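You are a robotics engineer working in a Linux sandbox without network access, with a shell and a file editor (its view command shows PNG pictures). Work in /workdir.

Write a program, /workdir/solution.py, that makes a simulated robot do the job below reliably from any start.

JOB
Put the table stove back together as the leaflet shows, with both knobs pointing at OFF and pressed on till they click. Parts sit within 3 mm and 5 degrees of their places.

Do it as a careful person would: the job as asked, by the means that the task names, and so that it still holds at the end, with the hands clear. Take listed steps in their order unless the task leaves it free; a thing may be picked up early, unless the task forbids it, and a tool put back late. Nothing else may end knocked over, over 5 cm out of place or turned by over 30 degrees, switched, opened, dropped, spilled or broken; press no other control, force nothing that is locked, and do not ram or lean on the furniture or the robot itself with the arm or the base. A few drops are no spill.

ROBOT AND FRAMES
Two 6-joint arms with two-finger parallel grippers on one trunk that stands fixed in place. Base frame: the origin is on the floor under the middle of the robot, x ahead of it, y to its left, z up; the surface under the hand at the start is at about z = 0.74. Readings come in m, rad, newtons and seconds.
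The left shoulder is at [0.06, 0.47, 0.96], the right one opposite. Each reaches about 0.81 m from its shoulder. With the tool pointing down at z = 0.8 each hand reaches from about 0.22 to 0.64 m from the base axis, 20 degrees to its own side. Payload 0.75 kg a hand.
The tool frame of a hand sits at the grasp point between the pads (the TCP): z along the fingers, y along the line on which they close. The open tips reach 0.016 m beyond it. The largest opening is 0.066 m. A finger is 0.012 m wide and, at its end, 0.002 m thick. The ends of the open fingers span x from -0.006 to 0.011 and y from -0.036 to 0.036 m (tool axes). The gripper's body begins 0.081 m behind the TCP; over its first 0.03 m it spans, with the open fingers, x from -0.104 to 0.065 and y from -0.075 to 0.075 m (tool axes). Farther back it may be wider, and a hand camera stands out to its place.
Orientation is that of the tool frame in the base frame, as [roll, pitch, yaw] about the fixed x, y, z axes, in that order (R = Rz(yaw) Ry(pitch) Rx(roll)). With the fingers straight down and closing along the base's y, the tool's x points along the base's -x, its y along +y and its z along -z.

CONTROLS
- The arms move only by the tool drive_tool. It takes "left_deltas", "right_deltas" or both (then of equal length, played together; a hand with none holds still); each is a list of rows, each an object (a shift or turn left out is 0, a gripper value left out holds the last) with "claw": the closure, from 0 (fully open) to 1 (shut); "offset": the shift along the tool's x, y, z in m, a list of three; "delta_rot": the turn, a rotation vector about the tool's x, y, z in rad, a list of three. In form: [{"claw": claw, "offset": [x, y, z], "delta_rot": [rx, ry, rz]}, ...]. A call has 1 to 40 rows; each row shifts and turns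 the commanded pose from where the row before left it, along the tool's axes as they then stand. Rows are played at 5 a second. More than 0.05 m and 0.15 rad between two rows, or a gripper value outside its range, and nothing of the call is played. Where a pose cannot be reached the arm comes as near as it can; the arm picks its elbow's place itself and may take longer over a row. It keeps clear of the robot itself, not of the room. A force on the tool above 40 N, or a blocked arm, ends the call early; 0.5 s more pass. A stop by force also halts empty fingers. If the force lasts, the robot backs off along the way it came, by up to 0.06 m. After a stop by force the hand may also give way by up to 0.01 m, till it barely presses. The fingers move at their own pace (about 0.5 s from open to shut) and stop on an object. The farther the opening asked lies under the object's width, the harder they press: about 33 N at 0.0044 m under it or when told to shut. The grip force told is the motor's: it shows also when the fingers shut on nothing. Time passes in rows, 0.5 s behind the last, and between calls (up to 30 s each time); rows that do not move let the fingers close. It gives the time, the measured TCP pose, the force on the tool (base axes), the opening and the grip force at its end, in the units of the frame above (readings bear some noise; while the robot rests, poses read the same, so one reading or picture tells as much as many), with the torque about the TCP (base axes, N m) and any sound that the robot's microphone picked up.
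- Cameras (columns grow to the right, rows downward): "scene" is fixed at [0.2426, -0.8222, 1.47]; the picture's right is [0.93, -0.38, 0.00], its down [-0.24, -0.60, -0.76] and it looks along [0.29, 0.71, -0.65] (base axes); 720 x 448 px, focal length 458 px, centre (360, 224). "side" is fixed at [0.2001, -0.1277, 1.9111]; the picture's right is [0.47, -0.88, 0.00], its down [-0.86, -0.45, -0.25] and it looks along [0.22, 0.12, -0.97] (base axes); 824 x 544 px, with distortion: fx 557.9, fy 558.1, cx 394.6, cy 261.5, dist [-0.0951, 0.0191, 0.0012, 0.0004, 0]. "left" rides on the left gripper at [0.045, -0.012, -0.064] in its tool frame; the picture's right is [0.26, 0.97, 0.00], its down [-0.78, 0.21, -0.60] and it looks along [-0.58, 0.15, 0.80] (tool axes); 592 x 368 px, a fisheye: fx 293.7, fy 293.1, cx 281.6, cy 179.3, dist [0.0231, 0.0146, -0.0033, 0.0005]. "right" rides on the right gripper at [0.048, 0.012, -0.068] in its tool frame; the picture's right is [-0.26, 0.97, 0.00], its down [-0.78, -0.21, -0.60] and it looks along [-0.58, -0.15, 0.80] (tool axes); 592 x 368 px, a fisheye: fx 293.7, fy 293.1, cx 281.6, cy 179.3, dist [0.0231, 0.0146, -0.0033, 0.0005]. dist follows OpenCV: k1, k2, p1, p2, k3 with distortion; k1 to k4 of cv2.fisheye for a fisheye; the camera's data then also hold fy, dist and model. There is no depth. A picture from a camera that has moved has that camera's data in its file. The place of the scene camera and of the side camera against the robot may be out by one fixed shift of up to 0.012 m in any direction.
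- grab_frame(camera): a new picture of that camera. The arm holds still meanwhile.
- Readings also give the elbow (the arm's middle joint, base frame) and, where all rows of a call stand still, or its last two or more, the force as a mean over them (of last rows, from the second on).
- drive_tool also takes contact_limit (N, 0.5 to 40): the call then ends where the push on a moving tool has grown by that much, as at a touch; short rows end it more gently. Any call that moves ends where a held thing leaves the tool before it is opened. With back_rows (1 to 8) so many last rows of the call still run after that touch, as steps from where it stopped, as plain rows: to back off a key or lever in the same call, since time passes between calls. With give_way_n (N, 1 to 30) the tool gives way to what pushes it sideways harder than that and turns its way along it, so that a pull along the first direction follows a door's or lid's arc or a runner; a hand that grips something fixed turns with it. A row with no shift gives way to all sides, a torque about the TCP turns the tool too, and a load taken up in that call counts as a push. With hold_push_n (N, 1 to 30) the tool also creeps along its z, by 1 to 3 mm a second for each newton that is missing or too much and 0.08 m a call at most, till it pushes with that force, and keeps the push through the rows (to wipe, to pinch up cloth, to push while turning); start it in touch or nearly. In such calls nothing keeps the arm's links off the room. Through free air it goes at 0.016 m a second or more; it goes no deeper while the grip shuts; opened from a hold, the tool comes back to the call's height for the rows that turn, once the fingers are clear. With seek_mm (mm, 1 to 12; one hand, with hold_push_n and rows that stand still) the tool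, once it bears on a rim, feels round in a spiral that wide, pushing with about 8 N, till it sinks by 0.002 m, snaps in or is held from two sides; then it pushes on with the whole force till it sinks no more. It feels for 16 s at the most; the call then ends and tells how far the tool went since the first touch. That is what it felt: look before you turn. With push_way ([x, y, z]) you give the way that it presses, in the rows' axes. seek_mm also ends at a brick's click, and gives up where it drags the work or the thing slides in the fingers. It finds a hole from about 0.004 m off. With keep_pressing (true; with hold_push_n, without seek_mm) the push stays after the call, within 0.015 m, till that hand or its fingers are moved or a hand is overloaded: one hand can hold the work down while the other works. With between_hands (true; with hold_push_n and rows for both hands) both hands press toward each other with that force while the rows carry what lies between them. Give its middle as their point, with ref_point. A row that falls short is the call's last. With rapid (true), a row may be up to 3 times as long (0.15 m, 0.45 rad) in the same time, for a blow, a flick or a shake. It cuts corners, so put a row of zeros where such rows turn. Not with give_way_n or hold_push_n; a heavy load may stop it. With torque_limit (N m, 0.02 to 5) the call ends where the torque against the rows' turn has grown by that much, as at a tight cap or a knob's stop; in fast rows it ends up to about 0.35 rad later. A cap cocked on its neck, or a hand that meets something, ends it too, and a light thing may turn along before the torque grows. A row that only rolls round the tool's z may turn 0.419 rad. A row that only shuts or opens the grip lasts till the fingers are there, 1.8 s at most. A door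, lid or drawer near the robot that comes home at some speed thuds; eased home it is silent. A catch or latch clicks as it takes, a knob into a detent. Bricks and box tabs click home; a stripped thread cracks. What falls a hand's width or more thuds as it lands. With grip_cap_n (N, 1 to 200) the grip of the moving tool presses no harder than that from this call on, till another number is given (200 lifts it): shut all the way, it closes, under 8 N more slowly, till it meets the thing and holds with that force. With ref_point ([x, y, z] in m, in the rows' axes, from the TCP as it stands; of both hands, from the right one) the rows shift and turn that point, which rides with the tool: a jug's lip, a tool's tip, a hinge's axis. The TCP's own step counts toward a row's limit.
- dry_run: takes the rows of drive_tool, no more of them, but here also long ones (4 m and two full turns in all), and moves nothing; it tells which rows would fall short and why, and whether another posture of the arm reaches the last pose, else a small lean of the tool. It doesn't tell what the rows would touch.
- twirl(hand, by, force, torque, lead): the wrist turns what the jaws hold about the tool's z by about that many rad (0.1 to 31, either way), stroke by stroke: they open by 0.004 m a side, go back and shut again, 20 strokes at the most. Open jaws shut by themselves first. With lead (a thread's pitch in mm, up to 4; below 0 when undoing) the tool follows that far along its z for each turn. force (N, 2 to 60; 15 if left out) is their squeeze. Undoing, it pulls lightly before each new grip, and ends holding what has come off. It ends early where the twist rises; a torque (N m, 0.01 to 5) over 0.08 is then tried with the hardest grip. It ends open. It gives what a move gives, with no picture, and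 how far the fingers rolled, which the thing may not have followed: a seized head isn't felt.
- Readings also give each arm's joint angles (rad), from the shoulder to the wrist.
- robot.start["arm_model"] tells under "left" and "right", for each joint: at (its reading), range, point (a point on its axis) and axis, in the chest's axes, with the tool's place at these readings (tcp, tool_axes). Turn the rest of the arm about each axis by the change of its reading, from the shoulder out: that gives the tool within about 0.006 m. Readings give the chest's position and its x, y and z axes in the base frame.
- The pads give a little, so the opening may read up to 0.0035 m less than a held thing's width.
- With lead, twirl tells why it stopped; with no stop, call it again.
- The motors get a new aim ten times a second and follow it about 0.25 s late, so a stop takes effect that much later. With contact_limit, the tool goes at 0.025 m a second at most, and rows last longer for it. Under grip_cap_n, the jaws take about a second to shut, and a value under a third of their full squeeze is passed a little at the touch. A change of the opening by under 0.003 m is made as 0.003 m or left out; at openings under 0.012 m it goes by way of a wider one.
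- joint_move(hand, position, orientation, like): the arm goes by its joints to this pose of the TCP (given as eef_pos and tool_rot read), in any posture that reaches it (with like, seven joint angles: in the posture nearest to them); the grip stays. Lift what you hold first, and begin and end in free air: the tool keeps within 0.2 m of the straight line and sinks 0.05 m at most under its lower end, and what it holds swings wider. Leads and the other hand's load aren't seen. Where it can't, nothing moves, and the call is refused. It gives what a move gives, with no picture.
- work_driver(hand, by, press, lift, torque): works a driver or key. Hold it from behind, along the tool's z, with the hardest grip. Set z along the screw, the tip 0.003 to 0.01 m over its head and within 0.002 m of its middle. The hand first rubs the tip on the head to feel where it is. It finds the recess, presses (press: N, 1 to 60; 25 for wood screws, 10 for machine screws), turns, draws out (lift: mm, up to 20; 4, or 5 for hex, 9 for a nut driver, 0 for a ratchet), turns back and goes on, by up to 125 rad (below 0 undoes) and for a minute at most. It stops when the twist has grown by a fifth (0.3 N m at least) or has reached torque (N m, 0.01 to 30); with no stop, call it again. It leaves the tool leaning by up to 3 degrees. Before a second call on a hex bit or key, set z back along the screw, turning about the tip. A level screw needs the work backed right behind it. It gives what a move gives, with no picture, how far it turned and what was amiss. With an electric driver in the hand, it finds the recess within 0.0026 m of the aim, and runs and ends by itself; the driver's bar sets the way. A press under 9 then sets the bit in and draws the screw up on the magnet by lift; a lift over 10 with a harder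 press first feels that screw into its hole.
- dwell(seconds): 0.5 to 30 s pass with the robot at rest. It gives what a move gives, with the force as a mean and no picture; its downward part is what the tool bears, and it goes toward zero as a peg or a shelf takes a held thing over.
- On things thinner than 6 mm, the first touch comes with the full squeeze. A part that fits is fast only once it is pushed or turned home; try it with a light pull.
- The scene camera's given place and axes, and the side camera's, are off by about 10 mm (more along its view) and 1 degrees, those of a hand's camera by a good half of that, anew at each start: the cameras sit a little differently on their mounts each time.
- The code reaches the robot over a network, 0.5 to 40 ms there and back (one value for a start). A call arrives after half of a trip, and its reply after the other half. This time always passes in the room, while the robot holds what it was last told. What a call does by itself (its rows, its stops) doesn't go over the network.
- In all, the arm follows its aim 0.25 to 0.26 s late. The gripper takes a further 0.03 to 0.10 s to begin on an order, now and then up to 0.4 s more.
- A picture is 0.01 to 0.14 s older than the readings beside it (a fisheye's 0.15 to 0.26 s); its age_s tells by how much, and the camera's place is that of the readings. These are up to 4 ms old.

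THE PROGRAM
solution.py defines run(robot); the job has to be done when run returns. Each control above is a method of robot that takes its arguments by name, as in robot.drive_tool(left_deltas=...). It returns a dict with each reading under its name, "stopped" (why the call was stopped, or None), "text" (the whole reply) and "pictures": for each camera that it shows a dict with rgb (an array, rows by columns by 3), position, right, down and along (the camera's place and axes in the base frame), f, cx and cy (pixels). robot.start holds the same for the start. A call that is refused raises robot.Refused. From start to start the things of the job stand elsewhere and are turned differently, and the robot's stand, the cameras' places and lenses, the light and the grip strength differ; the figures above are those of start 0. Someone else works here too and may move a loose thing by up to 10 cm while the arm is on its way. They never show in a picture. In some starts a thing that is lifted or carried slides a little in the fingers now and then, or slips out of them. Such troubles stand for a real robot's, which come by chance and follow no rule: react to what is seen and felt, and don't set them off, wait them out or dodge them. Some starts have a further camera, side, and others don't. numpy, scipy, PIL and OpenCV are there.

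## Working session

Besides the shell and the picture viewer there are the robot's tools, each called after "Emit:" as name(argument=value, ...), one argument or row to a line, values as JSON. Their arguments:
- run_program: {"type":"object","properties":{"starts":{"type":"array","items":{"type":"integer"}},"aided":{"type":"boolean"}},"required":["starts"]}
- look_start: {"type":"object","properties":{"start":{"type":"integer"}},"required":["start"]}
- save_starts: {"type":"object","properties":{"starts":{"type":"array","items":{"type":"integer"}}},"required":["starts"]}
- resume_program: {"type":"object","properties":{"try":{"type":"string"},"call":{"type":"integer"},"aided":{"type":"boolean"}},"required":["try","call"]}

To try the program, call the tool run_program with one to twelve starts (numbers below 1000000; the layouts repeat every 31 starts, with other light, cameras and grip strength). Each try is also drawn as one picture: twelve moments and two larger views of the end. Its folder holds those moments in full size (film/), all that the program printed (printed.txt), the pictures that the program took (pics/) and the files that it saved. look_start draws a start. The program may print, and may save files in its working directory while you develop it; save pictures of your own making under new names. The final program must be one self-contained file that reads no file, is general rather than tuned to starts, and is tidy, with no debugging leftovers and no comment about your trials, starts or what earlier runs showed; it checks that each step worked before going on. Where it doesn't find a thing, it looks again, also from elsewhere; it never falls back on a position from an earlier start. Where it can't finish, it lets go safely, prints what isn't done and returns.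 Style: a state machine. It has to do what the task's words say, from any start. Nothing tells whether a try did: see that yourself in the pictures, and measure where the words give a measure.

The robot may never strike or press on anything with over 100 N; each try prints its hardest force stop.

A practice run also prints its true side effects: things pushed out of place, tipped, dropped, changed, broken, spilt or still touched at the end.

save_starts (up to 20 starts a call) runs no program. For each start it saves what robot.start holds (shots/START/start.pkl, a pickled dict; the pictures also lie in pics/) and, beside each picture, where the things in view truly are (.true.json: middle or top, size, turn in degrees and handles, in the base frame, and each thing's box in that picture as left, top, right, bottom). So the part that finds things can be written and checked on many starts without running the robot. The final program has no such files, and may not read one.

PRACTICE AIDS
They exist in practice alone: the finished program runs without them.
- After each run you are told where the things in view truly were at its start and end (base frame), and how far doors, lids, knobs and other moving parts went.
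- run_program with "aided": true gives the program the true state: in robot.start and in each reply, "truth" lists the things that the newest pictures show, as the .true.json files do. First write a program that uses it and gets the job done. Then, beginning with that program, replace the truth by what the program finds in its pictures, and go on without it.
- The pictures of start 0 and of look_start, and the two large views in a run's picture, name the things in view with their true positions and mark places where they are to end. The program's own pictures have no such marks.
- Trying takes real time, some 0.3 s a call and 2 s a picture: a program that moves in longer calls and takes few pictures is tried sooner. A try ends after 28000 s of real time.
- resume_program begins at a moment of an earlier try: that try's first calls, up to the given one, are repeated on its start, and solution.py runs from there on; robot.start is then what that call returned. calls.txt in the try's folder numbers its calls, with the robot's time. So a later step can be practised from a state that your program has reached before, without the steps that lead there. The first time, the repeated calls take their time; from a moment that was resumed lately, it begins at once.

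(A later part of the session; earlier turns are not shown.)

```bash
cd /workdir/dev; cat p0_head.py p1_geom.py p2_shape.py p3_view.py
```

```text
"""Puts the table stove together: drip bowls, burners, caps, pan supports, and last the knobs, pointing at OFF.

The hands' cameras find everything, by fitting the known outlines of stove and parts to the edges in their
pictures. The stove also serves to calibrate both arms. Each part is looked at before it is taken, in the
fingers, and in its seat; a step that did not work is done again. The states are the methods of Job:

    calibrate > survey > choose > (find >) approach > take > carry > lay_bowl or set_down (> press)
    > let_go > withdraw (> check_bowl > push_bowl) > choose > ... > inspect > finish

A part that does not go home leads to lift_off, a wedged bowl to slide_bowl, a stove that may have moved to
check_stove, and a hindered move or a lost grip to recover, put_back and let_down. A burner or cap that lies on
its side or upside down is, where need be, first turned upright on a free spot of the stove, by the same states.
"""

import itertools
import math

import cv2
import numpy as np
from scipy.spatial.transform import Rotation

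# ---------------------------------------------------------------------------
# Poses: 4 x 4 matrices, lengths in metres, angles in radians
# ---------------------------------------------------------------------------

UP = np.array([0.0, 0.0, 1.0])
DEG = math.pi / 180
MM = 0.001


def rot(vector):
    return cv2.Rodrigues(np.asarray(vector, float))[0]


def rotvec(matrix):
    return Rotation.from_matrix(matrix).as_rotvec()


def rot_x(angle):
    c, s = math.cos(angle), math.sin(angle)
    return np.array([[1.0, 0, 0], [0, c, -s], [0, s, c]])


def rot_y(angle):
    c, s = math.cos(angle), math.sin(angle)
    return np.array([[c, 0, s], [0, 1.0, 0], [-s, 0, c]])


def rot_z(angle):
    c, s = math.cos(angle), math.sin(angle)
    return np.array([[c, -s, 0], [s, c, 0], [0, 0, 1.0]])


def pose(position=(0, 0, 0), axes=None):
    result = np.eye(4)
    result[:3, 3] = position
    if axes is not None:
        result[:3, :3] = axes
    return result


def inverse(frame):
    return pose(-frame[:3, :3].T @ frame[:3, 3], frame[:3, :3].T)


def apply(frame, points):
    return np.asarray(points, float) @ frame[:3, :3].T + frame[:3, 3]


def nudged(frame, step):
    """The frame shifted by step[:3] and turned by step[3:], both in its own axes."""
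    return frame @ pose(step[:3], rot(step[3:]))


def difference(frame, other):
    """The step that nudges the frame onto the other."""
    between = inverse(frame) @ other
    return np.concatenate([between[:3, 3], rotvec(between[:3, :3])])


def shifted(frame, shift):
    return pose(frame[:3, 3] + shift, frame[:3, :3])


def blend(start, end, share):
    turn = rotvec(start[:3, :3].T @ end[:3, :3])
    return pose(start[:3, 3] + share * (end[:3, 3] - start[:3, 3]), start[:3, :3] @ rot(share * turn))


def norm(vector):
    return float(np.linalg.norm(vector))


def unit(vector):
    return vector / (np.linalg.norm(vector, axis=-1, keepdims=True) + 1e-12)


def wrap(angle, period=2 * math.pi):
    return (angle + period / 2) % period - period / 2


def tilt_of(frame):
    return math.acos(max(-1.0, min(1.0, frame[2, 2])))


def swing(start, end):
    """The shortest turn that takes one direction to another."""
    axis = np.cross(start, end)
    if norm(axis) < 1e-9 and start @ end < 0:
        return rot(unit(np.cross(start, [0.6, 0.7, 0.3])) * math.pi)
    return rot(unit(axis) * math.atan2(norm(axis), start @ end))


def yaw_of(frame):
    axes = swing(frame[:3, 2], UP) @ frame[:3, :3]
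    return math.atan2(axes[1, 0], axes[0, 0])


# ---------------------------------------------------------------------------
# Shapes: the edges by which each thing is known in a picture (sizes in mm)
# ---------------------------------------------------------------------------

NONE, ANY, DARK, LIGHT, BRASS, BLACK = range(-1, 5)


def contrast(slopes, kinds):
    """How well changes of colour across edges, inward, suit their kinds.

    Brass is yellow, or else it glares. Black is dark, or else less red than the stove's wall behind it."""
    brighter = slopes.mean(-1)
    brass = np.maximum(slopes @ np.float32([0.6, 0.4, -1]), 0.7 * brighter)
    black = np.maximum(slopes @ np.float32([-1, 0.5, 0.2]), -brighter)
    return np.choose(kinds, [np.sqrt((slopes * slopes).mean(-1)), -brighter, brighter, brass, black])


class Shape:
    """Points on edges, each with the normals of its two faces and the contrast that it shows.

    Where coarse is set, only so many of them show from afar. most_tilt bounds the doubt about its tilt at rest."""

    def __init__(self):
        self.table, self.coarse, self.most_tilt = np.zeros((0, 18)), None, math.inf
        self.cylinders, self.screens = [], []
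        self.colour, self.surface, self.normals = None, np.zeros((0, 3)), np.zeros((0, 3))

    def paint(self, colour, rings):
        """Rings (radius, z, rise of the normal) of points on the surface that show a colour."""
        spokes = [(rot_z(k * math.pi / 4)[:, 0], *ring) for ring in rings for k in range(8)]
        self.colour = colour
        self.surface = np.array([radius * out + z * UP for out, radius, z, _ in spokes]) * MM
        self.normals = np.array([rise * UP if rise else out for out, _, _, rise in spokes])

    def painted(self, view, place):
        """The coloured points that face the camera."""
        eye = apply(inverse(place), view.camera[:3, 3])
        return self.surface[((unit(eye - self.surface) * self.normals).sum(1) > 0.3) & ~self.hides(self.surface, eye)]

    def add(self, points, tangents, face_a, face_b, outward, fillet, rim, crease):
        """rim is the contrast where one face is in view, crease where both are."""
        rows = np.zeros((len(points), 18))
        for k, value in enumerate((points * MM, tangents, face_a, face_b, outward)):
            rows[:, 3 * k:3 * k + 3] = value
        rows[:, 15:] = fillet * MM, rim, crease
        self.table = np.vstack([self.table, rows])

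    def circle(self, radius, z, count, facing, rim, crease=NONE, wall=1, fillet=0.0, centre=(0, 0)):
        """The edge between a level face (facing up or down) and a wall that faces out (1) or in (-1)."""
        angle = (np.arange(count) + 0.5) * 2 * math.pi / count
        radial = np.stack([np.cos(angle), np.sin(angle), 0 * angle], 1)
        points = np.array([*centre, z - facing * fillet]) + (radius - wall * fillet) * radial
        self.add(points, np.cross(UP, radial), facing * UP, wall * radial, wall * radial + facing * UP,
                 fillet, rim, crease)

    def cylinder(self, radius, low, high, count, rim, crease=NONE, fillet=0.0, centre=(0, 0), ends=(1, -1)):
        for facing in ends:
            self.circle(radius, high if facing > 0 else low, count, facing, rim, crease, 1, fillet, centre)
        self.cylinders.append((np.array(centre) * MM, radius * MM, low * MM, high * MM, rim))

    def line(self, start, end, count, face_a, face_b, rim, crease=NONE, fillet=0.0, outward=None):
        start, end, face_a, face_b = (np.array(v, float) for v in (start, end, face_a, face_b))
        share = (np.arange(count)[:, None] + 0.5) / count
        points = start + share * (end - start) - fillet * (face_a + face_b)
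        self.add(points, unit(end - start), face_a, face_b, face_a + face_b if outward is None else outward,
                 fillet, rim, crease)

    def mark(self, corners, z, counts, contrast):
        """A flat mark on a level face; its corners run anticlockwise."""
        for k, count in enumerate(counts):
            start, end = np.array([*corners[k], z]), np.array([*corners[(k + 1) % len(corners)], z])
            self.line(start, end, count, UP, UP, NONE, contrast, outward=np.cross(end - start, UP))

    def plate(self, corners, counts, thickness, heading, contrast, fillet=0.0):
        """An upright plate; its corners (along the heading, up) run anticlockwise."""
        along, across = rot_z(heading)[:, 0], rot_z(heading)[:, 1]
        for k, count in enumerate(counts):
            start, end = (c[0] * along + c[1] * UP for c in (corners[k], corners[(k + 1) % len(corners)]))
            for side in (across, -across):
                half = side * thickness / 2
                self.line(start + half, end + half, count, side, unit(np.cross(across, end - start)), contrast,
                          fillet=fillet)

    def outline(self, view, place):
        """Points, tangents and contrasts of the edges that face the camera; the inside is on the left."""
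        eye = apply(inverse(place), view.camera[:3, 3])
        table = self.table if norm(eye) < 0.19 else self.table[:self.coarse]
        sight = unit(table[:, :3] - eye)
        shown = ((sight * table[:, 6:9]).sum(1) < 0).astype(int) + ((sight * table[:, 9:12]).sum(1) < 0)
        kinds = np.choose(shown, [NONE, table[:, 16], table[:, 17]]).astype(int)
        normal = unit(np.cross(sight, table[:, 3:6]))
        outward = np.where((shown == 2)[:, None] & (table[:, 15:16] == 0), table[:, 12:15] - table[:, 6:9] * (
            table[:, 12:15] * table[:, 6:9]).sum(1, keepdims=True), table[:, 12:15])
        sign = np.sign((normal * outward).sum(1, keepdims=True))
        bulge = np.where((shown == 1)[:, None], normal * sign, unit(table[:, 12:15]))
        points, tangents, kinds = [table[:, :3] + bulge * table[:, 15:16]], [table[:, 3:6] * sign], [kinds]
        for centre, radius, low, high, rim in self.cylinders:
            toward = eye[:2] - centre
            if norm(toward) > 1.3 * radius and high - low > 5 * MM:
                heights = np.linspace(low + 2 * MM, high - 2 * MM, max(2, round((high - low) / (3 * MM))))
                for side in (1, -1):
                    angle = math.atan2(toward[1], toward[0]) + side * math.acos(radius / norm(toward))
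                    points.append(np.array([*centre, 0]) + radius * rot_z(angle)[:, 0] + heights[:, None] * UP)
                    tangents.append(np.tile(side * UP, (len(heights), 1)))
                    kinds.append(np.full(len(heights), rim))
        points, tangents, kinds = np.concatenate(points), np.concatenate(tangents), np.concatenate(kinds)
        keep = (kinds != NONE) & ~self.hides(points, eye)
        return points[keep], tangents[keep], kinds[keep]

    def hides(self, points, eye, foreign=False):
        """Which points lie behind the shape's cylinders, or, if they are not its own, behind its screens."""
        margin = (1.5 if foreign else -0.8) * MM
        ray = eye - points
        rise = np.where(abs(ray[:, 2]) < 1e-9, 1e-9, ray[:, 2])
        hidden = np.zeros(len(points), bool)
        for centre, radius, low, high, *_ in self.cylinders + self.screens * foreign:
            enter, leave = np.sort([(low - margin - points[:, 2]) / rise, (high + margin - points[:, 2]) / rise], 0)
            enter, leave = np.maximum(enter, 0), np.minimum(leave, 1)
            offset, flat = points[:, :2] - centre, ray[:, :2]
            nearest = np.clip(-(offset * flat).sum(1) / ((flat * flat).sum(1) + 1e-12), enter, leave)
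            hidden |= (enter < leave) & (np.linalg.norm(offset + nearest[:, None] * flat, axis=1) < radius + margin)
        return hidden


# ---------------------------------------------------------------------------
# Pictures of the hand cameras, and the fitting of shapes to them
# ---------------------------------------------------------------------------

FINGER_SECTIONS = np.array([  # z, then the spans in x and, from the tip's inner face, in y
    (16, -0.3, 9.5, 0, 2.1), (-18, -12.7, 16.3, 3.4, 16.8), (-34, -18.5, 20, 5, 28), (-46, -23, 27, 6.2, 33),
    (-52, -25, 27, 6.8, 36), (-66, -30, 20, 8, 50)]) * MM


def finger_corners(opening, side, depths):
    """The four corners of a finger's section at each of the depths, in the tool frame."""
    spans = [np.interp(-depths, -FINGER_SECTIONS[:, 0], FINGER_SECTIONS[:, k]) for k in range(5)]
    return np.stack([np.stack([spans[x], side * (opening / 2 + spans[y]), spans[0]], 1)
                     for x in (1, 2) for y in (3, 4)], 1)


class Fingers:
    """The outline of the fingers, by which a camera's place on its hand is found."""

    @staticmethod
    def outline(view, _):
        points, tangents = [], []
        for side in (1, -1):
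            near, far = (np.array([x, side * view.opening / 2, 0.016]) for x in (0.0095, -0.0003))
            outer = near + [0, side * 0.0021, 0]
            back, inner = np.array([0.2, side * 0.432, -1]), np.array([-0.363, side * 0.1, -1])
            for start, end, count in ((outer + 0.024 * back, outer + 0.001 * back, 14),
                                      (0.88 * near + 0.12 * far, 0.12 * near + 0.88 * far, 6),
                                      (far + 0.002 * inner, far + 0.05 * inner, 16)):
                points.append(np.linspace(start, end, count))
                tangents.append(np.tile(side * unit(end - start), (count, 1)))
        points = np.concatenate(points)
        return points, np.concatenate(tangents), np.full(len(points), DARK)


class View:
    """One fisheye picture. camera is its pose in the room; clear marks the pixels that may be trusted."""

    def __init__(self, picture, opening):
        self.opening = opening
        self.image = cv2.GaussianBlur(picture['rgb'].astype(np.float32), (0, 0), 0.7)
        self.focal = np.array([picture['f'], picture['fy']])
        self.centre = np.array([picture['cx'], picture['cy']])
        self.lens = np.array(picture['dist'])
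        left, _, right = np.linalg.svd(np.array([picture['right'], picture['down'], picture['along']]).T)
        self.camera = pose(picture['position'], left @ right)
        rows, columns = np.mgrid[:self.image.shape[0], :self.image.shape[1]]
        self.field = np.hypot(columns - self.centre[0], rows - self.centre[1]) < 1.1 * self.focal[0]
        self.field[:3] = self.field[-30:] = self.field[:, :3] = self.field[:, -3:] = False
        self.clear = self.field
        self.covers = []
        self.slopes = {}
        red, green, blue = np.moveaxis(self.image, -1, 0)
        warmth, brightness = (red - blue) / (red + blue + 1), self.image.mean(-1)
        self.colours = {BRASS: np.maximum(1.4 * (warmth > 0.37), 0.85 * ((red > 230) & (green > 205))),
                        DARK: (warmth < 0.3) & (brightness < 0.62 * np.percentile(brightness[self.field], 80))}

    def pixels(self, points):
        """Where points in the camera's frame show."""
        radius = np.hypot(points[..., 0], points[..., 1]) + 1e-12
        angle = np.arctan2(radius, points[..., 2])
        square, k = angle * angle, self.lens
        scale = angle * (1 + square * (k[0] + square * (k[1] + square * (k[2] + square * k[3])))) / radius
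        return points[..., :2] * scale[..., None] * self.focal + self.centre

    def project(self, points):
        return self.pixels(apply(inverse(self.camera), points))

    def cells(self, pixels):
        rows, columns = self.clear.shape
        return (np.clip(np.rint(pixels[..., 1]), 0, rows - 1).astype(int),
                np.clip(np.rint(pixels[..., 0]), 0, columns - 1).astype(int))

    def sees(self, pixels):
        return self.clear[self.cells(pixels)]

    def faces(self, place):
        """How squarely the camera sees a thing's top: 1 from above it, 0 from its side, -1 from below."""
        return place[:3, 2] @ unit(self.camera[:3, 3] - place[:3, 3])

    def mask_fingers(self, mount):
        mask = np.zeros(self.clear.shape, np.uint8)
        for side in (1, -1):
            corners = finger_corners(self.opening, side, np.arange(0.016, -0.0661, -0.002))
            corners = np.rint(self.pixels(apply(inverse(mount), corners))).astype(np.int32)
            for k in range(len(corners) - 1):
                cv2.fillConvexPoly(mask, cv2.convexHull(corners[k:k + 2].reshape(-1, 2)), 1)
        self.clear = self.field & (cv2.dilate(mask, np.ones((7, 7), np.uint8)) == 0)

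    def covered(self, points):
        """Which points of the room lie behind one of the covers, the other things that are in view."""
        hidden = np.zeros(len(points), bool)
        for shape, place in self.covers:
            back = inverse(place)
            hidden |= shape.hides(apply(back, points), apply(back, self.camera[:3, 3]), foreign=True)
        return hidden

    def pixels_and_normals(self, points, tangents):
        pixels = self.pixels(points)
        along = unit(self.pixels(points + 1e-4 * tangents) - pixels)
        return pixels, np.stack([-along[..., 1], along[..., 0]], -1)

    def edges(self, pixels, normals, kinds, reach):
        """Offsets and strengths of the three best edges of the wanted contrast along each normal."""
        steps = np.arange(-reach - 1.5, reach + 1.6, 0.5)
        lines = pixels[:, None] + steps[None, :, None] * normals[:, None]
        along = np.stack([normals[:, 1], -normals[:, 0]], -1)[:, None]
        profile = sum(cv2.remap(self.image, (lines + aside * along).astype(np.float32), None, cv2.INTER_LINEAR,
                                borderMode=cv2.BORDER_REPLICATE) for aside in (-1.2, 0, 1.2)) / 3
        response = contrast((profile[:, :-4] - profile[:, 4:]) / 2, kinds[:, None])
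        before, here, after = response[:, :-2], response[:, 1:-1], response[:, 2:]
        peak = (here > before) & (here >= after) & (here > 1.2) & self.sees(lines[:, 3:-3])
        offsets = steps[3:-3] + 0.25 * (before - after) / np.minimum(before - 2 * here + after, -1e-6)
        strengths = np.where(peak, here, 0)
        best = np.argsort(-strengths, 1)[:, :3]
        return np.take_along_axis(np.where(peak, offsets, 0), best, 1), np.take_along_axis(strengths, best, 1)

    def tint(self, shape, places):
        """At each of the places, which differ by shifts alone: how far the shape's surface shows its colour."""
        if shape.colour is None:
            return np.ones(len(places))
        points = shape.painted(self, places[0])
        cells = self.cells(self.project(points @ places[0, :3, :3].T + places[:, None, :3, 3]))
        clear = self.clear[cells]
        return np.minimum(((self.colours[shape.colour][cells] * clear).sum(1) + 0.3) / (0.87 * clear.sum(1) + 0.6), 1)

    def scan(self, outline, places, blur):
        """A quick score of an outline at each of many places in the room."""
        if blur not in self.slopes:
            soft = cv2.GaussianBlur(np.log(self.image + 25), (0, 0), blur) * (blur * 0.3)
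            self.slopes[blur] = cv2.Sobel(soft, -1, 1, 0), cv2.Sobel(soft, -1, 0, 1)
        across, down = self.slopes[blur]
        points, tangents, kinds = outline
        scores = []
        for first in range(0, len(places), 1000):
            seen = inverse(self.camera) @ places[first:first + 1000]
            axes = seen[:, :3, :3].transpose(0, 2, 1)
            pixels, normals = self.pixels_and_normals(points @ axes + seen[:, None, :3, 3], tangents @ axes)
            cells = self.cells(pixels)
            rightward, downward = across[cells], down[cells]
            inward = contrast(-rightward * normals[..., :1] - downward * normals[..., 1:], kinds)
            sideways = contrast(rightward * normals[..., 1:] - downward * normals[..., :1], ANY)
            scores.append(((inward - sideways) / (abs(inward) + sideways + 0.1) * self.clear[cells]).mean(1))
        return np.concatenate(scores)


class Fit:
    """A fitted place, the information behind it, and how many of the edges in view were met."""

    def __init__(self, place, information=None, met=0, shown=0):
        self.place, self.information, self.met = place, information, met
        self.quality = met / max(shown, 1)
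        self.score = met / (shown + 15)


def nearest_edges(offsets, strengths, shifts, scale):
    misses = offsets - shifts[:, None]
    weights = strengths / (strengths + 4) * np.sqrt(strengths / (strengths.max(1, keepdims=True) + 1e-6))
    weights = weights / (1 + (misses / scale) ** 2) ** 2
    best = np.arange(len(shifts)), weights.argmax(1)
    return misses[best], weights[best]


def fit(views, shape, place, shift, turn, reaches=(8, 5, 3, 2), prior=None):
    """Moves a place until the shape's outline lies on edges in the views.

    shift and turn tell how far the truth may be from the prior, along and about the room's axes."""
    prior = place if prior is None else prior
    to_room = np.kron(np.eye(2), prior[:3, :3])
    stiffness = to_room.T @ np.diag(1 / np.concatenate([np.ones(3) * shift, np.ones(3) * turn]) ** 2) @ to_room
    for reach in reaches:
        found = []
        for view in views:
            seen = inverse(view.camera) @ place
            points, tangents, kinds = shape.outline(view, place)
            pixels, normals = view.pixels_and_normals(apply(seen, points), tangents @ seen[:3, :3].T)
            use = view.sees(pixels) & ~view.covered(apply(place, points))
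            if use.sum() >= 4:
                points, pixels, normals = points[use], pixels[use], normals[use]
                moved = view.pixels(apply(seen, points + 1e-5 * np.eye(3)[:, None]))
                gain = ((moved - pixels) * normals).sum(-1).T / 1e-5
                edges = view.edges(pixels, normals, kinds[use], reach)
                found.append((np.hstack([gain, np.cross(points, gain)]), *edges))
        if not found:
            return Fit(place)
        gains, offsets, strengths = (np.concatenate(column) for column in zip(*found))
        step, strain = np.zeros(6), difference(prior, place)
        for scale in (1, 0.7, 0.5, 0.4):
            misses, weights = nearest_edges(offsets, strengths, gains @ step, scale * reach)
            information = (gains.T * weights) @ gains
            step += np.linalg.solve(information + stiffness, (gains.T * weights) @ misses - stiffness @ (strain + step))
        place = nudged(place, step)
    return Fit(place, information, int(((abs(misses) < 1) & (weights > 0.1)).sum()), len(misses))


def grid(frame, xs, ys, zs=(0,), yaws=(0,)):
    """The frame, shifted along the room's axes and turned about the vertical in all of these ways."""
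    shifts = np.stack(np.meshgrid(xs, ys, zs), -1).reshape(-1, 3)
    places = np.repeat([pose(frame[:3, 3], rot_z(yaw) @ frame[:3, :3]) for yaw in yaws], len(shifts), 0)
    places[:, :3, 3] += np.tile(shifts, (len(yaws), 1))
    return places


def span(reach, step):
    count = round(reach / step)
    return np.arange(-count, count + 1) * step


def peaks(places, scores, count, apart):
    """The best places that lie apart from one another."""
    found, scores = [], scores.copy()
    while len(found) < count and scores.max() > 0:
        found.append(places[scores.argmax()])
        scores[np.linalg.norm(places[:, :3, 3] - found[-1][:3, 3], axis=1) < apart] = 0
    return found
```

```bash
cd /workdir/dev; cat p4_things.py p7_find.py
```

```text
# ---------------------------------------------------------------------------
# The stove and its parts. The stove's frame lies in the middle of its top,
# x pointing to OFF; a part's frame lies in the middle of its foot.
# ---------------------------------------------------------------------------

TABLE_Z, BOARD_Z, STOVE_Z = 0.740, 0.748, 0.808
STOVE_CORNERS = np.array([(-130, -235, 0), (130, -235, 0), (130, 235, 0), (-130, 235, 0)]) * MM
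WELLS = {'left': (25.2, 122.4), 'right': (25.2, -122.4)}
SPINDLES = {'left': (-96.8, 33.1), 'right': (-96.8, -33.1)}
JET_RADII = {'left': 7.1, 'right': 9.1}
BOWL_WALL = np.array([(2, 45), (14, 58.5), (18.6, 62)]) * MM  # heights and radii of its inside
LUG = (64.5, 64.5)  # four lugs stand round each well, on its diagonals


def stove_shape(filled=()):
    """filled names the sides whose well has got its bowl."""
    shape = Shape()
    shape.mark(STOVE_CORNERS[:, :2] / MM, 0, (14, 24, 14, 24), ANY)
    for side, (x, y) in SPINDLES.items():
        shape.mark([(-78, y - 1.2), (-55.4, y - 1.2), (-55.4, y + 1.2), (-78, y + 1.2)], 0, (5, 1, 5, 1), DARK)
        shape.cylinder(2.7, 0, 15.1, 6, BRASS, centre=(x, y), ends=(1,))
        shape.cylinder(JET_RADII[side], -12, 2, 14, BRASS, fillet=1.5, centre=WELLS[side], ends=(1,))
        if side not in filled:
            shape.circle(66.55, -0.45, 48, 1, DARK, DARK, centre=WELLS[side])
    return shape


def jet_shape(side):
    shape = Shape()
    shape.cylinder(JET_RADII[side], -12, 2, 24, BRASS, fillet=1.5, ends=(1,))
    return shape


def bowl_shape():
    shape = Shape()
    shape.circle(75, 18.6, 72, 1, ANY, ANY)
    shape.circle(63.6, 18.6, 56, 1, ANY, ANY, wall=-1)
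    shape.circle(20.7, 2, 28, 1, ANY, ANY, wall=-1)
    shape.screens = [(np.zeros(2), 0.075, 0.016, 0.0186), (np.zeros(2), 0.055, 0, 0.016)]
    return shape


def burner_shape(radius):
    shape = Shape()
    shape.cylinder(radius, 30, 41, 40, BRASS, fillet=0.2)
    shape.cylinder(17, 0, 30, 24, ANY, ends=(-1,), fillet=1)
    shape.circle(13.45, 41, 20, 1, ANY, wall=-1)
    shape.paint(BRASS, [((radius + 13.45) / 2, 41, 1), (radius, 35.5, 0), ((radius + 17) / 2, 30, -1)])
    return shape


def cap_shape(radius):
    shape = Shape()
    shape.cylinder(radius, 6.5, 14, 48, BLACK, LIGHT, fillet=2, ends=(1,))
    shape.circle(radius, 6.5, 48, -1, BLACK, fillet=2)
    shape.paint(DARK, [(radius - 3, 14, 1), (radius, 10, 0), (radius - 3, 6.5, -1)])
    return shape


def support_shape():
    shape = Shape()
    for facing, z in ((1, 7.1), (-1, 0)):
        shape.circle(87, z, 56, facing, DARK)
        shape.circle(82.1, z, 56, facing, DARK, wall=-1)
    corners = [(37.4, 31.8), (80.9, 26), (80.9, 9), (86.8, 9), (86.8, 34), (83, 38), (37.4, 37)]
    for k in range(4):
        shape.plate(corners, (6, 3, 0, 4, 0, 7, 1), 4.7, k * math.pi / 2, DARK)
    return shape


def pointer_shape():
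    shape = Shape()
    shape.mark([(2.5, -1.5), (15, -1.5), (15, 1.5), (2.5, 1.5)], 29, (6, 3, 6, 3), LIGHT)
    return shape


def knob_shape():
    shape = pointer_shape()
    shape.circle(17, 0.5, 36, -1, DARK, fillet=0.5)
    shape.cylinder(17, 0, 18, 36, DARK, fillet=1.5, ends=(1,))
    shape.coarse, shape.most_tilt = len(shape.table), 0.02
    shape.circle(17, 16.3, 36, 1, NONE, DARK)
    for end in (1, -1):
        shape.line((15.3 * end, -3.5, 29), (15.3 * end, 3.5, 29), 4, UP, (end, 0, 0), DARK, fillet=1)
    shape.paint(DARK, [(12, 18, 1), (17, 9, 0)])
    return shape


PAD = np.array([4.5, 0, 12]) * MM
ALL_TURNS = np.array([pose(axes=rot_z(k * DEG)) for k in range(0, 360, 10)])
TURNS_BETWEEN_LUGS = np.array([pose(axes=rot_z(k * DEG)) for k in range(0, 360, 10) if abs(k % 90 - 45) > 10])


def tool_axes(heading, lean=0.0, roll=0.0):
    """Fingers down, leaning toward the heading, with the camera under the leaning hand."""
    return rot_z(heading) @ rot_y(-lean) @ rot_x(roll) @ np.diag([-1.0, 1.0, -1.0])


def grasp_at(point, heading, lean, roll=0.0):
    """The tool's pose with its pads at the point."""
    axes = tool_axes(heading, lean, roll)
    return pose(np.array(point) * MM - axes @ PAD, axes)


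def leaning_grasps(most, point_at, headings=(0,), least=0):
    """Grasps (the tool as the part is taken, carried and set down, and a cost) that lean more and more."""
    grasps = []
    for heading, lean in itertools.product(headings, np.arange(least, most + 1, 5) * DEG):
        grasp = grasp_at(point_at(abs(lean)), heading, lean)
        grasps.append((grasp, grasp, grasp, 0.3 * abs(lean) + 0.6 * lean ** 2 + 5 * (lean < 0)))
    return grasps


def upturned_grasps(height):
    """Grasps on the rim of a part that lies upside down, with the camera under the leaning hand or over it."""
    grasps = []
    for lean in span(60 * DEG, 5 * DEG):
        point = 0, 0, 1 + 4 * math.cos(lean) + 5 * abs(math.sin(lean))
        grasp = pose([0, 0, height * MM], rot_y(math.pi)) @ grasp_at(point, 0, lean)
        grasps.append((grasp, grasp, grasp, 0.6 * lean ** 2))
    return grasps


def bowl_grasps():
    """One finger deep inside the wall and one under the flange: the bowl hangs between three points."""
    grasps = []
    for side, take, give in itertools.product((1, -1), (25, 30), (30, 35, 40)):
        stages = ((-60 - 0.04 * take, 9.1 + 0.1 * take, take), (-59.7, 13.4, 52.5), (-61, 13.5, give))
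        tools = [grasp_at((0, y, z), (1 - side) * math.pi / 2, 0, side * roll * DEG) for y, z, roll in stages]
        grasps.append((*tools, 0.02 * (take - 25) + 0.02 * abs(give - 35)))
    return grasps


class Kind:
    """What is known of a kind of part (sizes in mm).

    profile: the radii and heights of its hull. tilts: the ways in which it rests, in degrees.
    repeat: the turn about its axis that leaves it the same, 0 where it is round.
    widths: the openings at which it is held. opening: the opening with which the hand goes over it.
    mouth, seat: the heights of its foot over the stove where it first meets it and where it is home.
    righted: the tilts at which it may be let go, to fall upright or at least on its side."""

    def __init__(self, name, shape, profile, tilts, repeat, grasps, widths, opening, mouth, seat, righted=()):
        self.name, self.family, self.shape, self.profile = name, name.split()[-1], shape, np.array(profile) * MM
        self.radius, self.height = self.profile.max(0)
        self.hull = np.array([rot_z(k * math.pi / 6) @ [r, 0, z] for r, z in self.profile for k in range(12)])
        self.middle = self.height / 2 * UP
        self.tilts, self.repeat = np.array(tilts) * DEG, repeat * DEG
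        self.turns = ALL_TURNS[::repeat // 10 or 1]
        self.takes, self.holds, self.gives, self.costs = (np.array(column) for column in zip(*grasps))
        self.widths, self.opening = np.array(widths) * MM, opening * MM
        self.mouth, self.seat, self.righted = mouth * MM, seat * MM, np.array(righted) * DEG

    def resting(self, spot, axes):
        """The part's frame when it rests so turned, its middle over a spot on a level face."""
        place = pose(spot - axes @ self.middle * [1, 1, 0], axes)
        return shifted(place, -(self.hull @ axes[2]).min() * UP)

    def postures(self, spot, slants=None):
        """The part over a spot, at each of the slants (a heading and a tilt) or else in all the ways that it rests."""
        slants = slants or [(heading, tilt) for tilt in self.tilts
                            for heading in np.arange(0, 360, 20 if 0 < tilt < 3 else 360) * DEG]
        yaws = np.arange(0, self.repeat, 15 * DEG) if self.repeat else [0]
        return [self.resting(spot, rot_z(way) @ rot_y(tilt) @ rot_z(yaw)) for way, tilt in slants for yaw in yaws]


def burner_kind(size, radius):
    lying = math.atan2(30, radius - 17) / DEG
    return Kind(size + ' burner', burner_shape(radius), [(17, 0), (radius, 30), (radius, 41)],
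                (0, 16, lying - 14, lying, 180), 0, leaning_grasps(90, lambda lean: (0, 0, 35.5)) + upturned_grasps(41),
                (2 * radius - 4, 2 * radius + 1.5), 66, 2.5, -23, (lying,))


def cap_kind(size, radius):
    return Kind(size + ' cap', cap_shape(radius), [(12, 0), (radius, 6.5), (radius, 14)],
                (0, math.atan2(6.5, radius - 11) / DEG), 0,
                leaning_grasps(65, lambda lean: (0, 0, 7 + 4 * math.cos(lean) + 5 * math.sin(lean)), least=-60)
                + upturned_grasps(14), (2 * radius - 4, 2 * radius + 1.5), 66, 17.8, 11, (55, 65, 72))


BOWL = Kind('drip bowl', bowl_shape(), [(45, 0), (75, 16.6), (75, 18.6)], (0,), 0,
            bowl_grasps(), (0.6, 15), 22, 10, -16.6)
BURNERS = {'left': burner_kind('small', 23), 'right': burner_kind('large', 29)}
CAPS = {'left': cap_kind('small', 23), 'right': cap_kind('large', 29)}
CAP_OVER = pose([0, 0, 0.0205], rot_y(math.pi))
SUPPORT = Kind('pan support', support_shape(), [(87, 0), (87, 38)], (0,), 90,
               leaning_grasps(60, lambda lean: (-48, 0, 33)), (2.5, 7), 26, 8, 0)
KNOB = Kind('knob', knob_shape(), [(17, 0), (17, 29)], (0,), 360,
            leaning_grasps(45, lambda lean: (0, 0, 22.3 + 4 * math.cos(lean) + 5 * math.sin(lean)), (0, math.pi)),
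            (6, 11), 26, 16, 1.5)


class Part:
    """A part, the side on which it belongs, and its place in the room (None while that is unknown)."""

    def __init__(self, kind, side):
        self.kind, self.side = kind, side
        self.place, self.score, self.last_seen = None, 0, None
        self.seated, self.clicked, self.centred = False, False, kind is not BOWL
        self.tries, self.failures, self.pushes = 0, [], []

    def __str__(self):
        return f'{self.side} {self.kind.name}'

    def start(self):
        """The part's frame for a grasp: level if it is nearly so, and, if it is round, with a level y axis."""
        axes = self.place[:3, :3]
        tilted = norm(axes[:2, 2]) > math.sin(7 * DEG)
        if self.kind.radius < 0.04 and not tilted:
            axes = swing(axes[:, 2], np.sign(axes[2, 2]) * UP) @ axes
        if not self.kind.repeat:
            axes = swing(UP, axes[:, 2]) @ rot_z(math.atan2(axes[1, 2], axes[0, 2]) if tilted else 0)
        top = self.kind.height * UP
        return pose(apply(self.place, top) - axes @ top, axes)

    def seat(self, stove):
        x, y = (SPINDLES if self.kind is KNOB else WELLS)[self.side]
        return stove @ pose((x * MM, y * MM, self.kind.seat), rot_z(45 * DEG if self.kind is SUPPORT else 0))

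    def sits(self, stove, slack=0.0045):
        """Whether the part, as last seen, is in its seat."""
        if self.place is None:
            return False
        seen = inverse(self.seat(stove)) @ self.place
        off = apply(seen, self.kind.height * UP) - self.kind.height * UP
        turned = abs(wrap(yaw_of(seen), self.kind.repeat)) if self.kind.repeat else 0
        return (norm(off[:2]) < slack and abs(off[2]) < 0.0048 and turned < 4.5 * DEG
                and tilt_of(seen) < (2.5 if self.kind.radius > 0.04 else 8) * DEG)

    def judge(self, stove):
        """Settles whether the part is seated. A pan support that is slightly off may be standing on a lug."""
        slack = 0.0023 if self.kind is SUPPORT and self.tries < 3 else 0.0045
        self.seated = self.sits(stove, slack) and (self.clicked or self.kind is not KNOB)


def parts_in_order():
    steps = dict.fromkeys(WELLS, BOWL), BURNERS, CAPS, dict.fromkeys(WELLS, SUPPORT), dict.fromkeys(SPINDLES, KNOB)
    return [Part(kind, side) for step in steps for side, kind in step.items()]


# ---------------------------------------------------------------------------
# Finding the stove, and the arms' errors from pictures of it
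# ---------------------------------------------------------------------------

def search_stove(view, shape, guess, reach, turn):
    """The best fit of the stove within that reach and turn of a guess."""
    step = max(0.005, reach / 30)
    places = grid(guess, span(reach, step), span(reach, step), yaws=span(turn, 2.5 * DEG))
    outline = [column[::2] for column in shape.outline(view, guess)]
    starts = peaks(places, view.scan(outline, places, 4), 5, 0.012)
    fits = [fit([view], shape, place, 0.03, 0.07, (16, 12, 9, 7, 5, 3, 2, 2)) for place in starts]
    return max(fits, key=lambda found: found.met, default=Fit(guess))


def level_stove(views, shape, guesses):
    """The level stove, near one of the guesses, that suits the views best."""
    fits = [fit(views, shape, pose([*guess[:2, 3], STOVE_Z], rot_z(yaw_of(guess))), (0.01, 0.01, 0.0002),
                (0.0002, 0.0002, 0.03), (8, 6, 4, 3, 2)) for guess in guesses]
    best = max(fits, key=lambda found: found.met * (found.quality > 0.55))
    return best.place if best.quality > 0.55 else guesses[0]


def calibrate(arms, sightings, stove):
    """Sets the arms' errors so that all sightings (arm, joints, stove from the camera, its information)
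    agree on one level stove, and gives that stove."""
    size = len(ERROR_SIZES)
    state = np.concatenate([arm.errors for arm in arms] + [stove[:2, 3], [yaw_of(stove)]])
    stiffness = np.concatenate([1 / ERROR_SIZES ** 2 for _ in arms] + [np.zeros(3)])

    def adopt(values):
        for k, arm in enumerate(arms):
            arm.set_errors(values[k * size:(k + 1) * size])
        place = pose([*values[-3:-1], STOVE_Z], rot_z(values[-1]))
        return place, np.array([difference(place, arm.tool_at(joints) @ arm.mount @ seen)
                                for arm, joints, seen, _ in sightings])

    floor = np.diag([0.0004 ** 2] * 3 + [0.001 ** 2] * 3)
    weights = np.array([np.linalg.inv(0.5 * np.linalg.inv(sighting[3] + np.eye(6)) + floor) for sighting in sightings])
    trust = np.ones(len(sightings))
    for _ in range(5):
        misses = adopt(state)[1]
        gains = np.stack([adopt(state + 1e-6 * e)[1] - misses for e in np.eye(len(state))], -1) / 1e-6
        weighted = gains.swapaxes(1, 2) @ weights * trust[:, None, None]
        state = state - np.linalg.solve((weighted @ gains).sum(0) + np.diag(stiffness + 1e-6),
                                        (weighted @ misses[..., None]).sum(0)[:, 0] + stiffness * state)
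        stove, misses = adopt(state)
        squares = np.einsum('ni,nij,nj->n', misses, weights, misses)
        trust = 1 / (1 + squares / 40)
    return stove


# ---------------------------------------------------------------------------
# Finding the parts
# ---------------------------------------------------------------------------

def likely_places(views, shape, guesses, reach, step, rises=(0,)):
    """Places round the guesses, with their quick scores in the views."""
    places, scores = [], []
    for guess in guesses:
        places.append(grid(guess, span(reach, step), span(reach, step), rises))
        scores.append(np.zeros(len(places[-1])))
        for view in views:
            blur = min(max(round(0.6 * step * view.focal[0] / norm(guess[:3, 3] - view.camera[:3, 3])), 1.5), 4)
            outline = shape.outline(view, guess)
            outline = [column[::1 + len(column) // 70] for column in outline]
            scores[-1] += np.maximum(view.scan(outline, places[-1], blur), 0) * view.tint(shape, places[-1])
    return np.concatenate(places), np.concatenate(scores)


def best_fit(views, shape, guesses, reach, step, rises=(0,), shift=0.004, turn=0.08):
    """The best fit of the shape within that reach of one of the guesses."""
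    places, scores = likely_places(views, shape, guesses, reach, step, rises)
    each = len(places) // len(guesses)
    tops = sorted((first + scores[first:first + each].argmax() for first in range(0, len(places), each)),
                  key=lambda k: -scores[k])
    starts = list(places[tops[:3]]) + peaks(places, scores, 3, 2 * step)[1:]
    tilt = min(turn, shape.most_tilt)
    fits = [fit(views, shape, start, shift, (tilt, tilt, turn), (7, 5, 4, 3, 2, 2)) for start in starts]
    for found in fits:
        found.score *= np.mean([view.tint(shape, found.place[None]) for view in views])
    strains = [8 * abs(found.place[2, 3] - start[2, 3]) + 0.2 * norm(found.place[:3, 2] - start[:3, 2])
               for found, start in zip(fits, starts)]
    return fits[np.argmax([found.score - strain for found, strain in zip(fits, strains)])]


def ground(stove, point):
    """The spot under a point, on the stove or else between table and board."""
    x, y, _ = apply(inverse(stove), point)
    return np.array([*point[:2], STOVE_Z if abs(x) < 0.13 and abs(y) < 0.235 else (TABLE_Z + BOARD_Z) / 2])


def seeing(views, kind, place):
    """The views that show most of a part at that place, the nearest first."""
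    hull = apply(place, kind.hull)
    distances = [norm(view.camera[:3, 3] - place[:3, 3]) for view in views]
    return [views[k] for k in np.argsort(distances)
            if distances[k] < 0.42 and views[k].sees(views[k].project(hull)).mean() > 0.5][:3]


def sightings(views, kind, stove):
    """The fits of a kind of part on and round the stove, wherever the views may show one."""
    tile, found = 0.06, []
    spots = [ground(stove, place[:3, 3]) for place in grid(stove, span(0.6, tile), span(0.6, tile))]
    spots = [spot for spot in spots if min(norm((spot - shoulder)[:2]) for shoulder in SHOULDERS.values()) < 0.82
             and 0.18 < spot[0] and abs(apply(inverse(stove), spot)[1]) < 0.62]
    for view in views:
        guesses = [pose(spot) for spot in spots if seeing([view], kind, pose(spot))]
        if not guesses:
            continue
        for seed in peaks(*likely_places([view], kind.shape, guesses, tile / 2, 0.004), 3, 1.2 * kind.radius):
            if all(norm((seed[:3, 3] - other.place[:3, 3])[:2]) > 0.012 or other.score < 0.6 for other in found):
                postures, around = kind.postures(seed[:3, 3]), 0.021 if len(kind.tilts) > 1 else 0.009
                first = best_fit([view], kind.shape, postures, around, 0.003, turn=0.15)
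                if first.score > 0.4 and (kind.family != 'cap' or view.faces(first.place) > 0.3):
                    found.append(closer_fit(seeing(views, kind, first.place) or [view], kind, stove, first.place))
    return found


def closer_fit(views, kind, stove, guess):
    """The best fit of a part close to a guess, resting in whichever way."""
    spot, upturned = ground(stove, apply(guess, kind.middle)), kind.family == 'cap' and tilt_of(guess) > 90 * DEG
    guesses = [guess] + ([kind.resting(spot, rot_y(math.pi))] if upturned else kind.postures(spot))
    found = best_fit(views, kind.shape, guesses, 0.008, 0.002, (-0.003, 0.003), 0.005, 0.12)
    if kind is SUPPORT:
        turned = [found.place @ pose(axes=rot_z(yaw)) for yaw in np.arange(0, kind.repeat, 2 * DEG)]
        found = max(found, best_fit(views, kind.shape, turned, 0, 0.002), key=lambda found: found.score)
    return found


def convinces(view, kind, found):
    """Whether the fit in a close view can be trusted. A knob has to show its pointer."""
    return found.score > 0.33 and found.quality > 0.5 and (
        kind is not KNOB or fit([view], pointer_shape(), found.place, 0.0005, 0.01, (2,)).met > 8)


def leaning_fit(views, kind, stove, point):
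    """The best fit of a part that has fallen near the point and leans: a cap on anything, a wide part on the stove."""
    if kind.family == 'cap':
        headings, tilts, reach = np.arange(0, 360, 30) * DEG, np.array([45, 60, 75]) * DEG, 0.1
    else:
        x, y, _ = apply(inverse(stove), point)
        point, outward = apply(stove, [x, math.copysign(0.27, y), 0]), yaw_of(stove) + math.copysign(90 * DEG, y)
        headings, tilts, reach = outward + span(45 * DEG, 15 * DEG), np.arange(15, 56, 5) * DEG, 0.04
    guesses = kind.postures(ground(stove, point), list(itertools.product(headings, tilts)))
    guesses = [guess for guess in guesses if max(view.faces(guess) for view in views) > 0.3]
    return closer_fit(views, kind, stove, best_fit(views, kind.shape, guesses, reach, 0.004, turn=0.15).place)


def side_up(view, kind, place):
    """The place, but upside down for a cap that shows the rim of its spigot: a sharp edge on much of a circle."""
    if kind.family != 'cap' or tilt_of(place) > 90 * DEG:
        return place
    over, spokes = place @ CAP_OVER, np.array([rot_z(k * math.pi / 48)[:, 0] for k in range(96)])
    face = np.zeros(view.clear.shape, np.uint8)
    border = view.project(apply(over, (kind.radius - 0.0025) * spokes + 0.0065 * UP))
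    cv2.fillConvexPoly(face, np.rint(border).astype(np.int32), 1)
    shades = np.where(face & view.clear, np.log(view.image.mean(-1) + 10), np.nan).astype(np.float32)
    across = span(2, 0.5)
    rings = (11.7 + across[:, None, None]) * MM * spokes
    pixels = view.project(carried(grid(over, span(0.004, 0.0005), span(0.004, 0.0005)), rings.reshape(-1, 3)))
    arcs = cv2.remap(shades, pixels.astype(np.float32), None, cv2.INTER_LINEAR).reshape(-1, len(across), 12, 8).mean(-1)
    smooth = np.vander(across, 3)
    sharpness = np.nan_to_num((arcs - smooth @ np.linalg.pinv(smooth) @ arcs).std(1))
    note(f'  spigot {np.sort(sharpness)[:, 7].max() * 100:.2f}')  #dbg
    return over if np.sort(sharpness)[:, 7].max() > 0.02 else place


def fit_in_hand(view, kind, tool, held):
    """The best fit of a held part, which may have slid down, swung or shifted along the pads since it was seen."""
    expected, best, most = tool @ inverse(held), None, -math.inf
    swings, turn = ((0,), 0.015) if kind.family in ('cap', 'knob') else ((0, -8, 8, -18, 18), 0.035)
    droops, shift, doubt = ((0, -5, 5), 0.002, 5) if kind is BOWL else ((0,), 0.0013, 10)
    asides = {BOWL: (0, -5, 5, -10, 10), KNOB: (0, -4, 4)}.get(kind, (0,))
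    for slide, swung, droop, aside in itertools.product((0, 3, 6, 10), swings, droops, asides):
        slip = pose(PAD + [aside * MM, 0, 0], rot_x(droop * DEG) @ rot_y(swung * DEG)) @ pose(-PAD)
        start = shifted(tool @ slip @ inverse(held), -slide * MM * UP)
        found = fit([view], kind.shape, start, shift, turn, (7, 5, 3, 2))
        step = difference(expected @ pose(kind.middle), found.place @ pose(kind.middle))
        worth = found.score - doubt * norm(step[:3]) - 0.25 * norm(step[3:5])
        if worth > most:
            best, most = found, worth
    return best


def bowl_offset(view, part, stove):
    """How far a bowl in its well is from the jet's axis, or None where the view does not show both."""
    def near(shape, place, rise, turn):
        return max((fit([view], shape, start, (0.003, 0.003, rise), turn, (5, 4, 3, 2, 2))
                    for start in grid(place, span(0.002, 0.002), span(0.002, 0.002))), key=lambda found: found.met)

    bowl = near(BOWL.shape, part.seat(stove), 0.0015, 0.002)
    jet = near(jet_shape(part.side), pose(bowl.place[:3, 3] - BOWL.seat * UP), 1e-5, 1e-5)
    note(f'  bowl q{bowl.quality:.2f}/{bowl.met} jet q{jet.quality:.2f}/{jet.met}', (bowl.place[:3, 3] - jet.place[:3, 3])[:2] * 1000, (jet.place[:3, 3] + BOWL.seat * UP - part.seat(stove)[:3, 3]) * 1000, true_of(JOB[0], view, BOWL, part.seat(stove))); keep(view, BOWL, bowl.place, 'bowl')  #dbg
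    if bowl.quality > 0.5 and jet.quality > 0.5 and jet.met > 7:
        return (bowl.place[:3, 3] - jet.place[:3, 3]) * [1, 1, 0]
    return None


def overlap(kind, place, other):
    """Whether a part of that kind at that place would stand where another part stands."""
    if other.place is None or other.seated and kind.family != other.kind.family:
        return False
    apart = norm((apply(place, kind.middle) - apply(other.place, other.kind.middle))[:2])
    if SUPPORT in (kind, other.kind) and min(kind.radius, other.kind.radius) < 0.04:
        return False
    return apart < 0.7 * (kind.radius + other.kind.radius)
```

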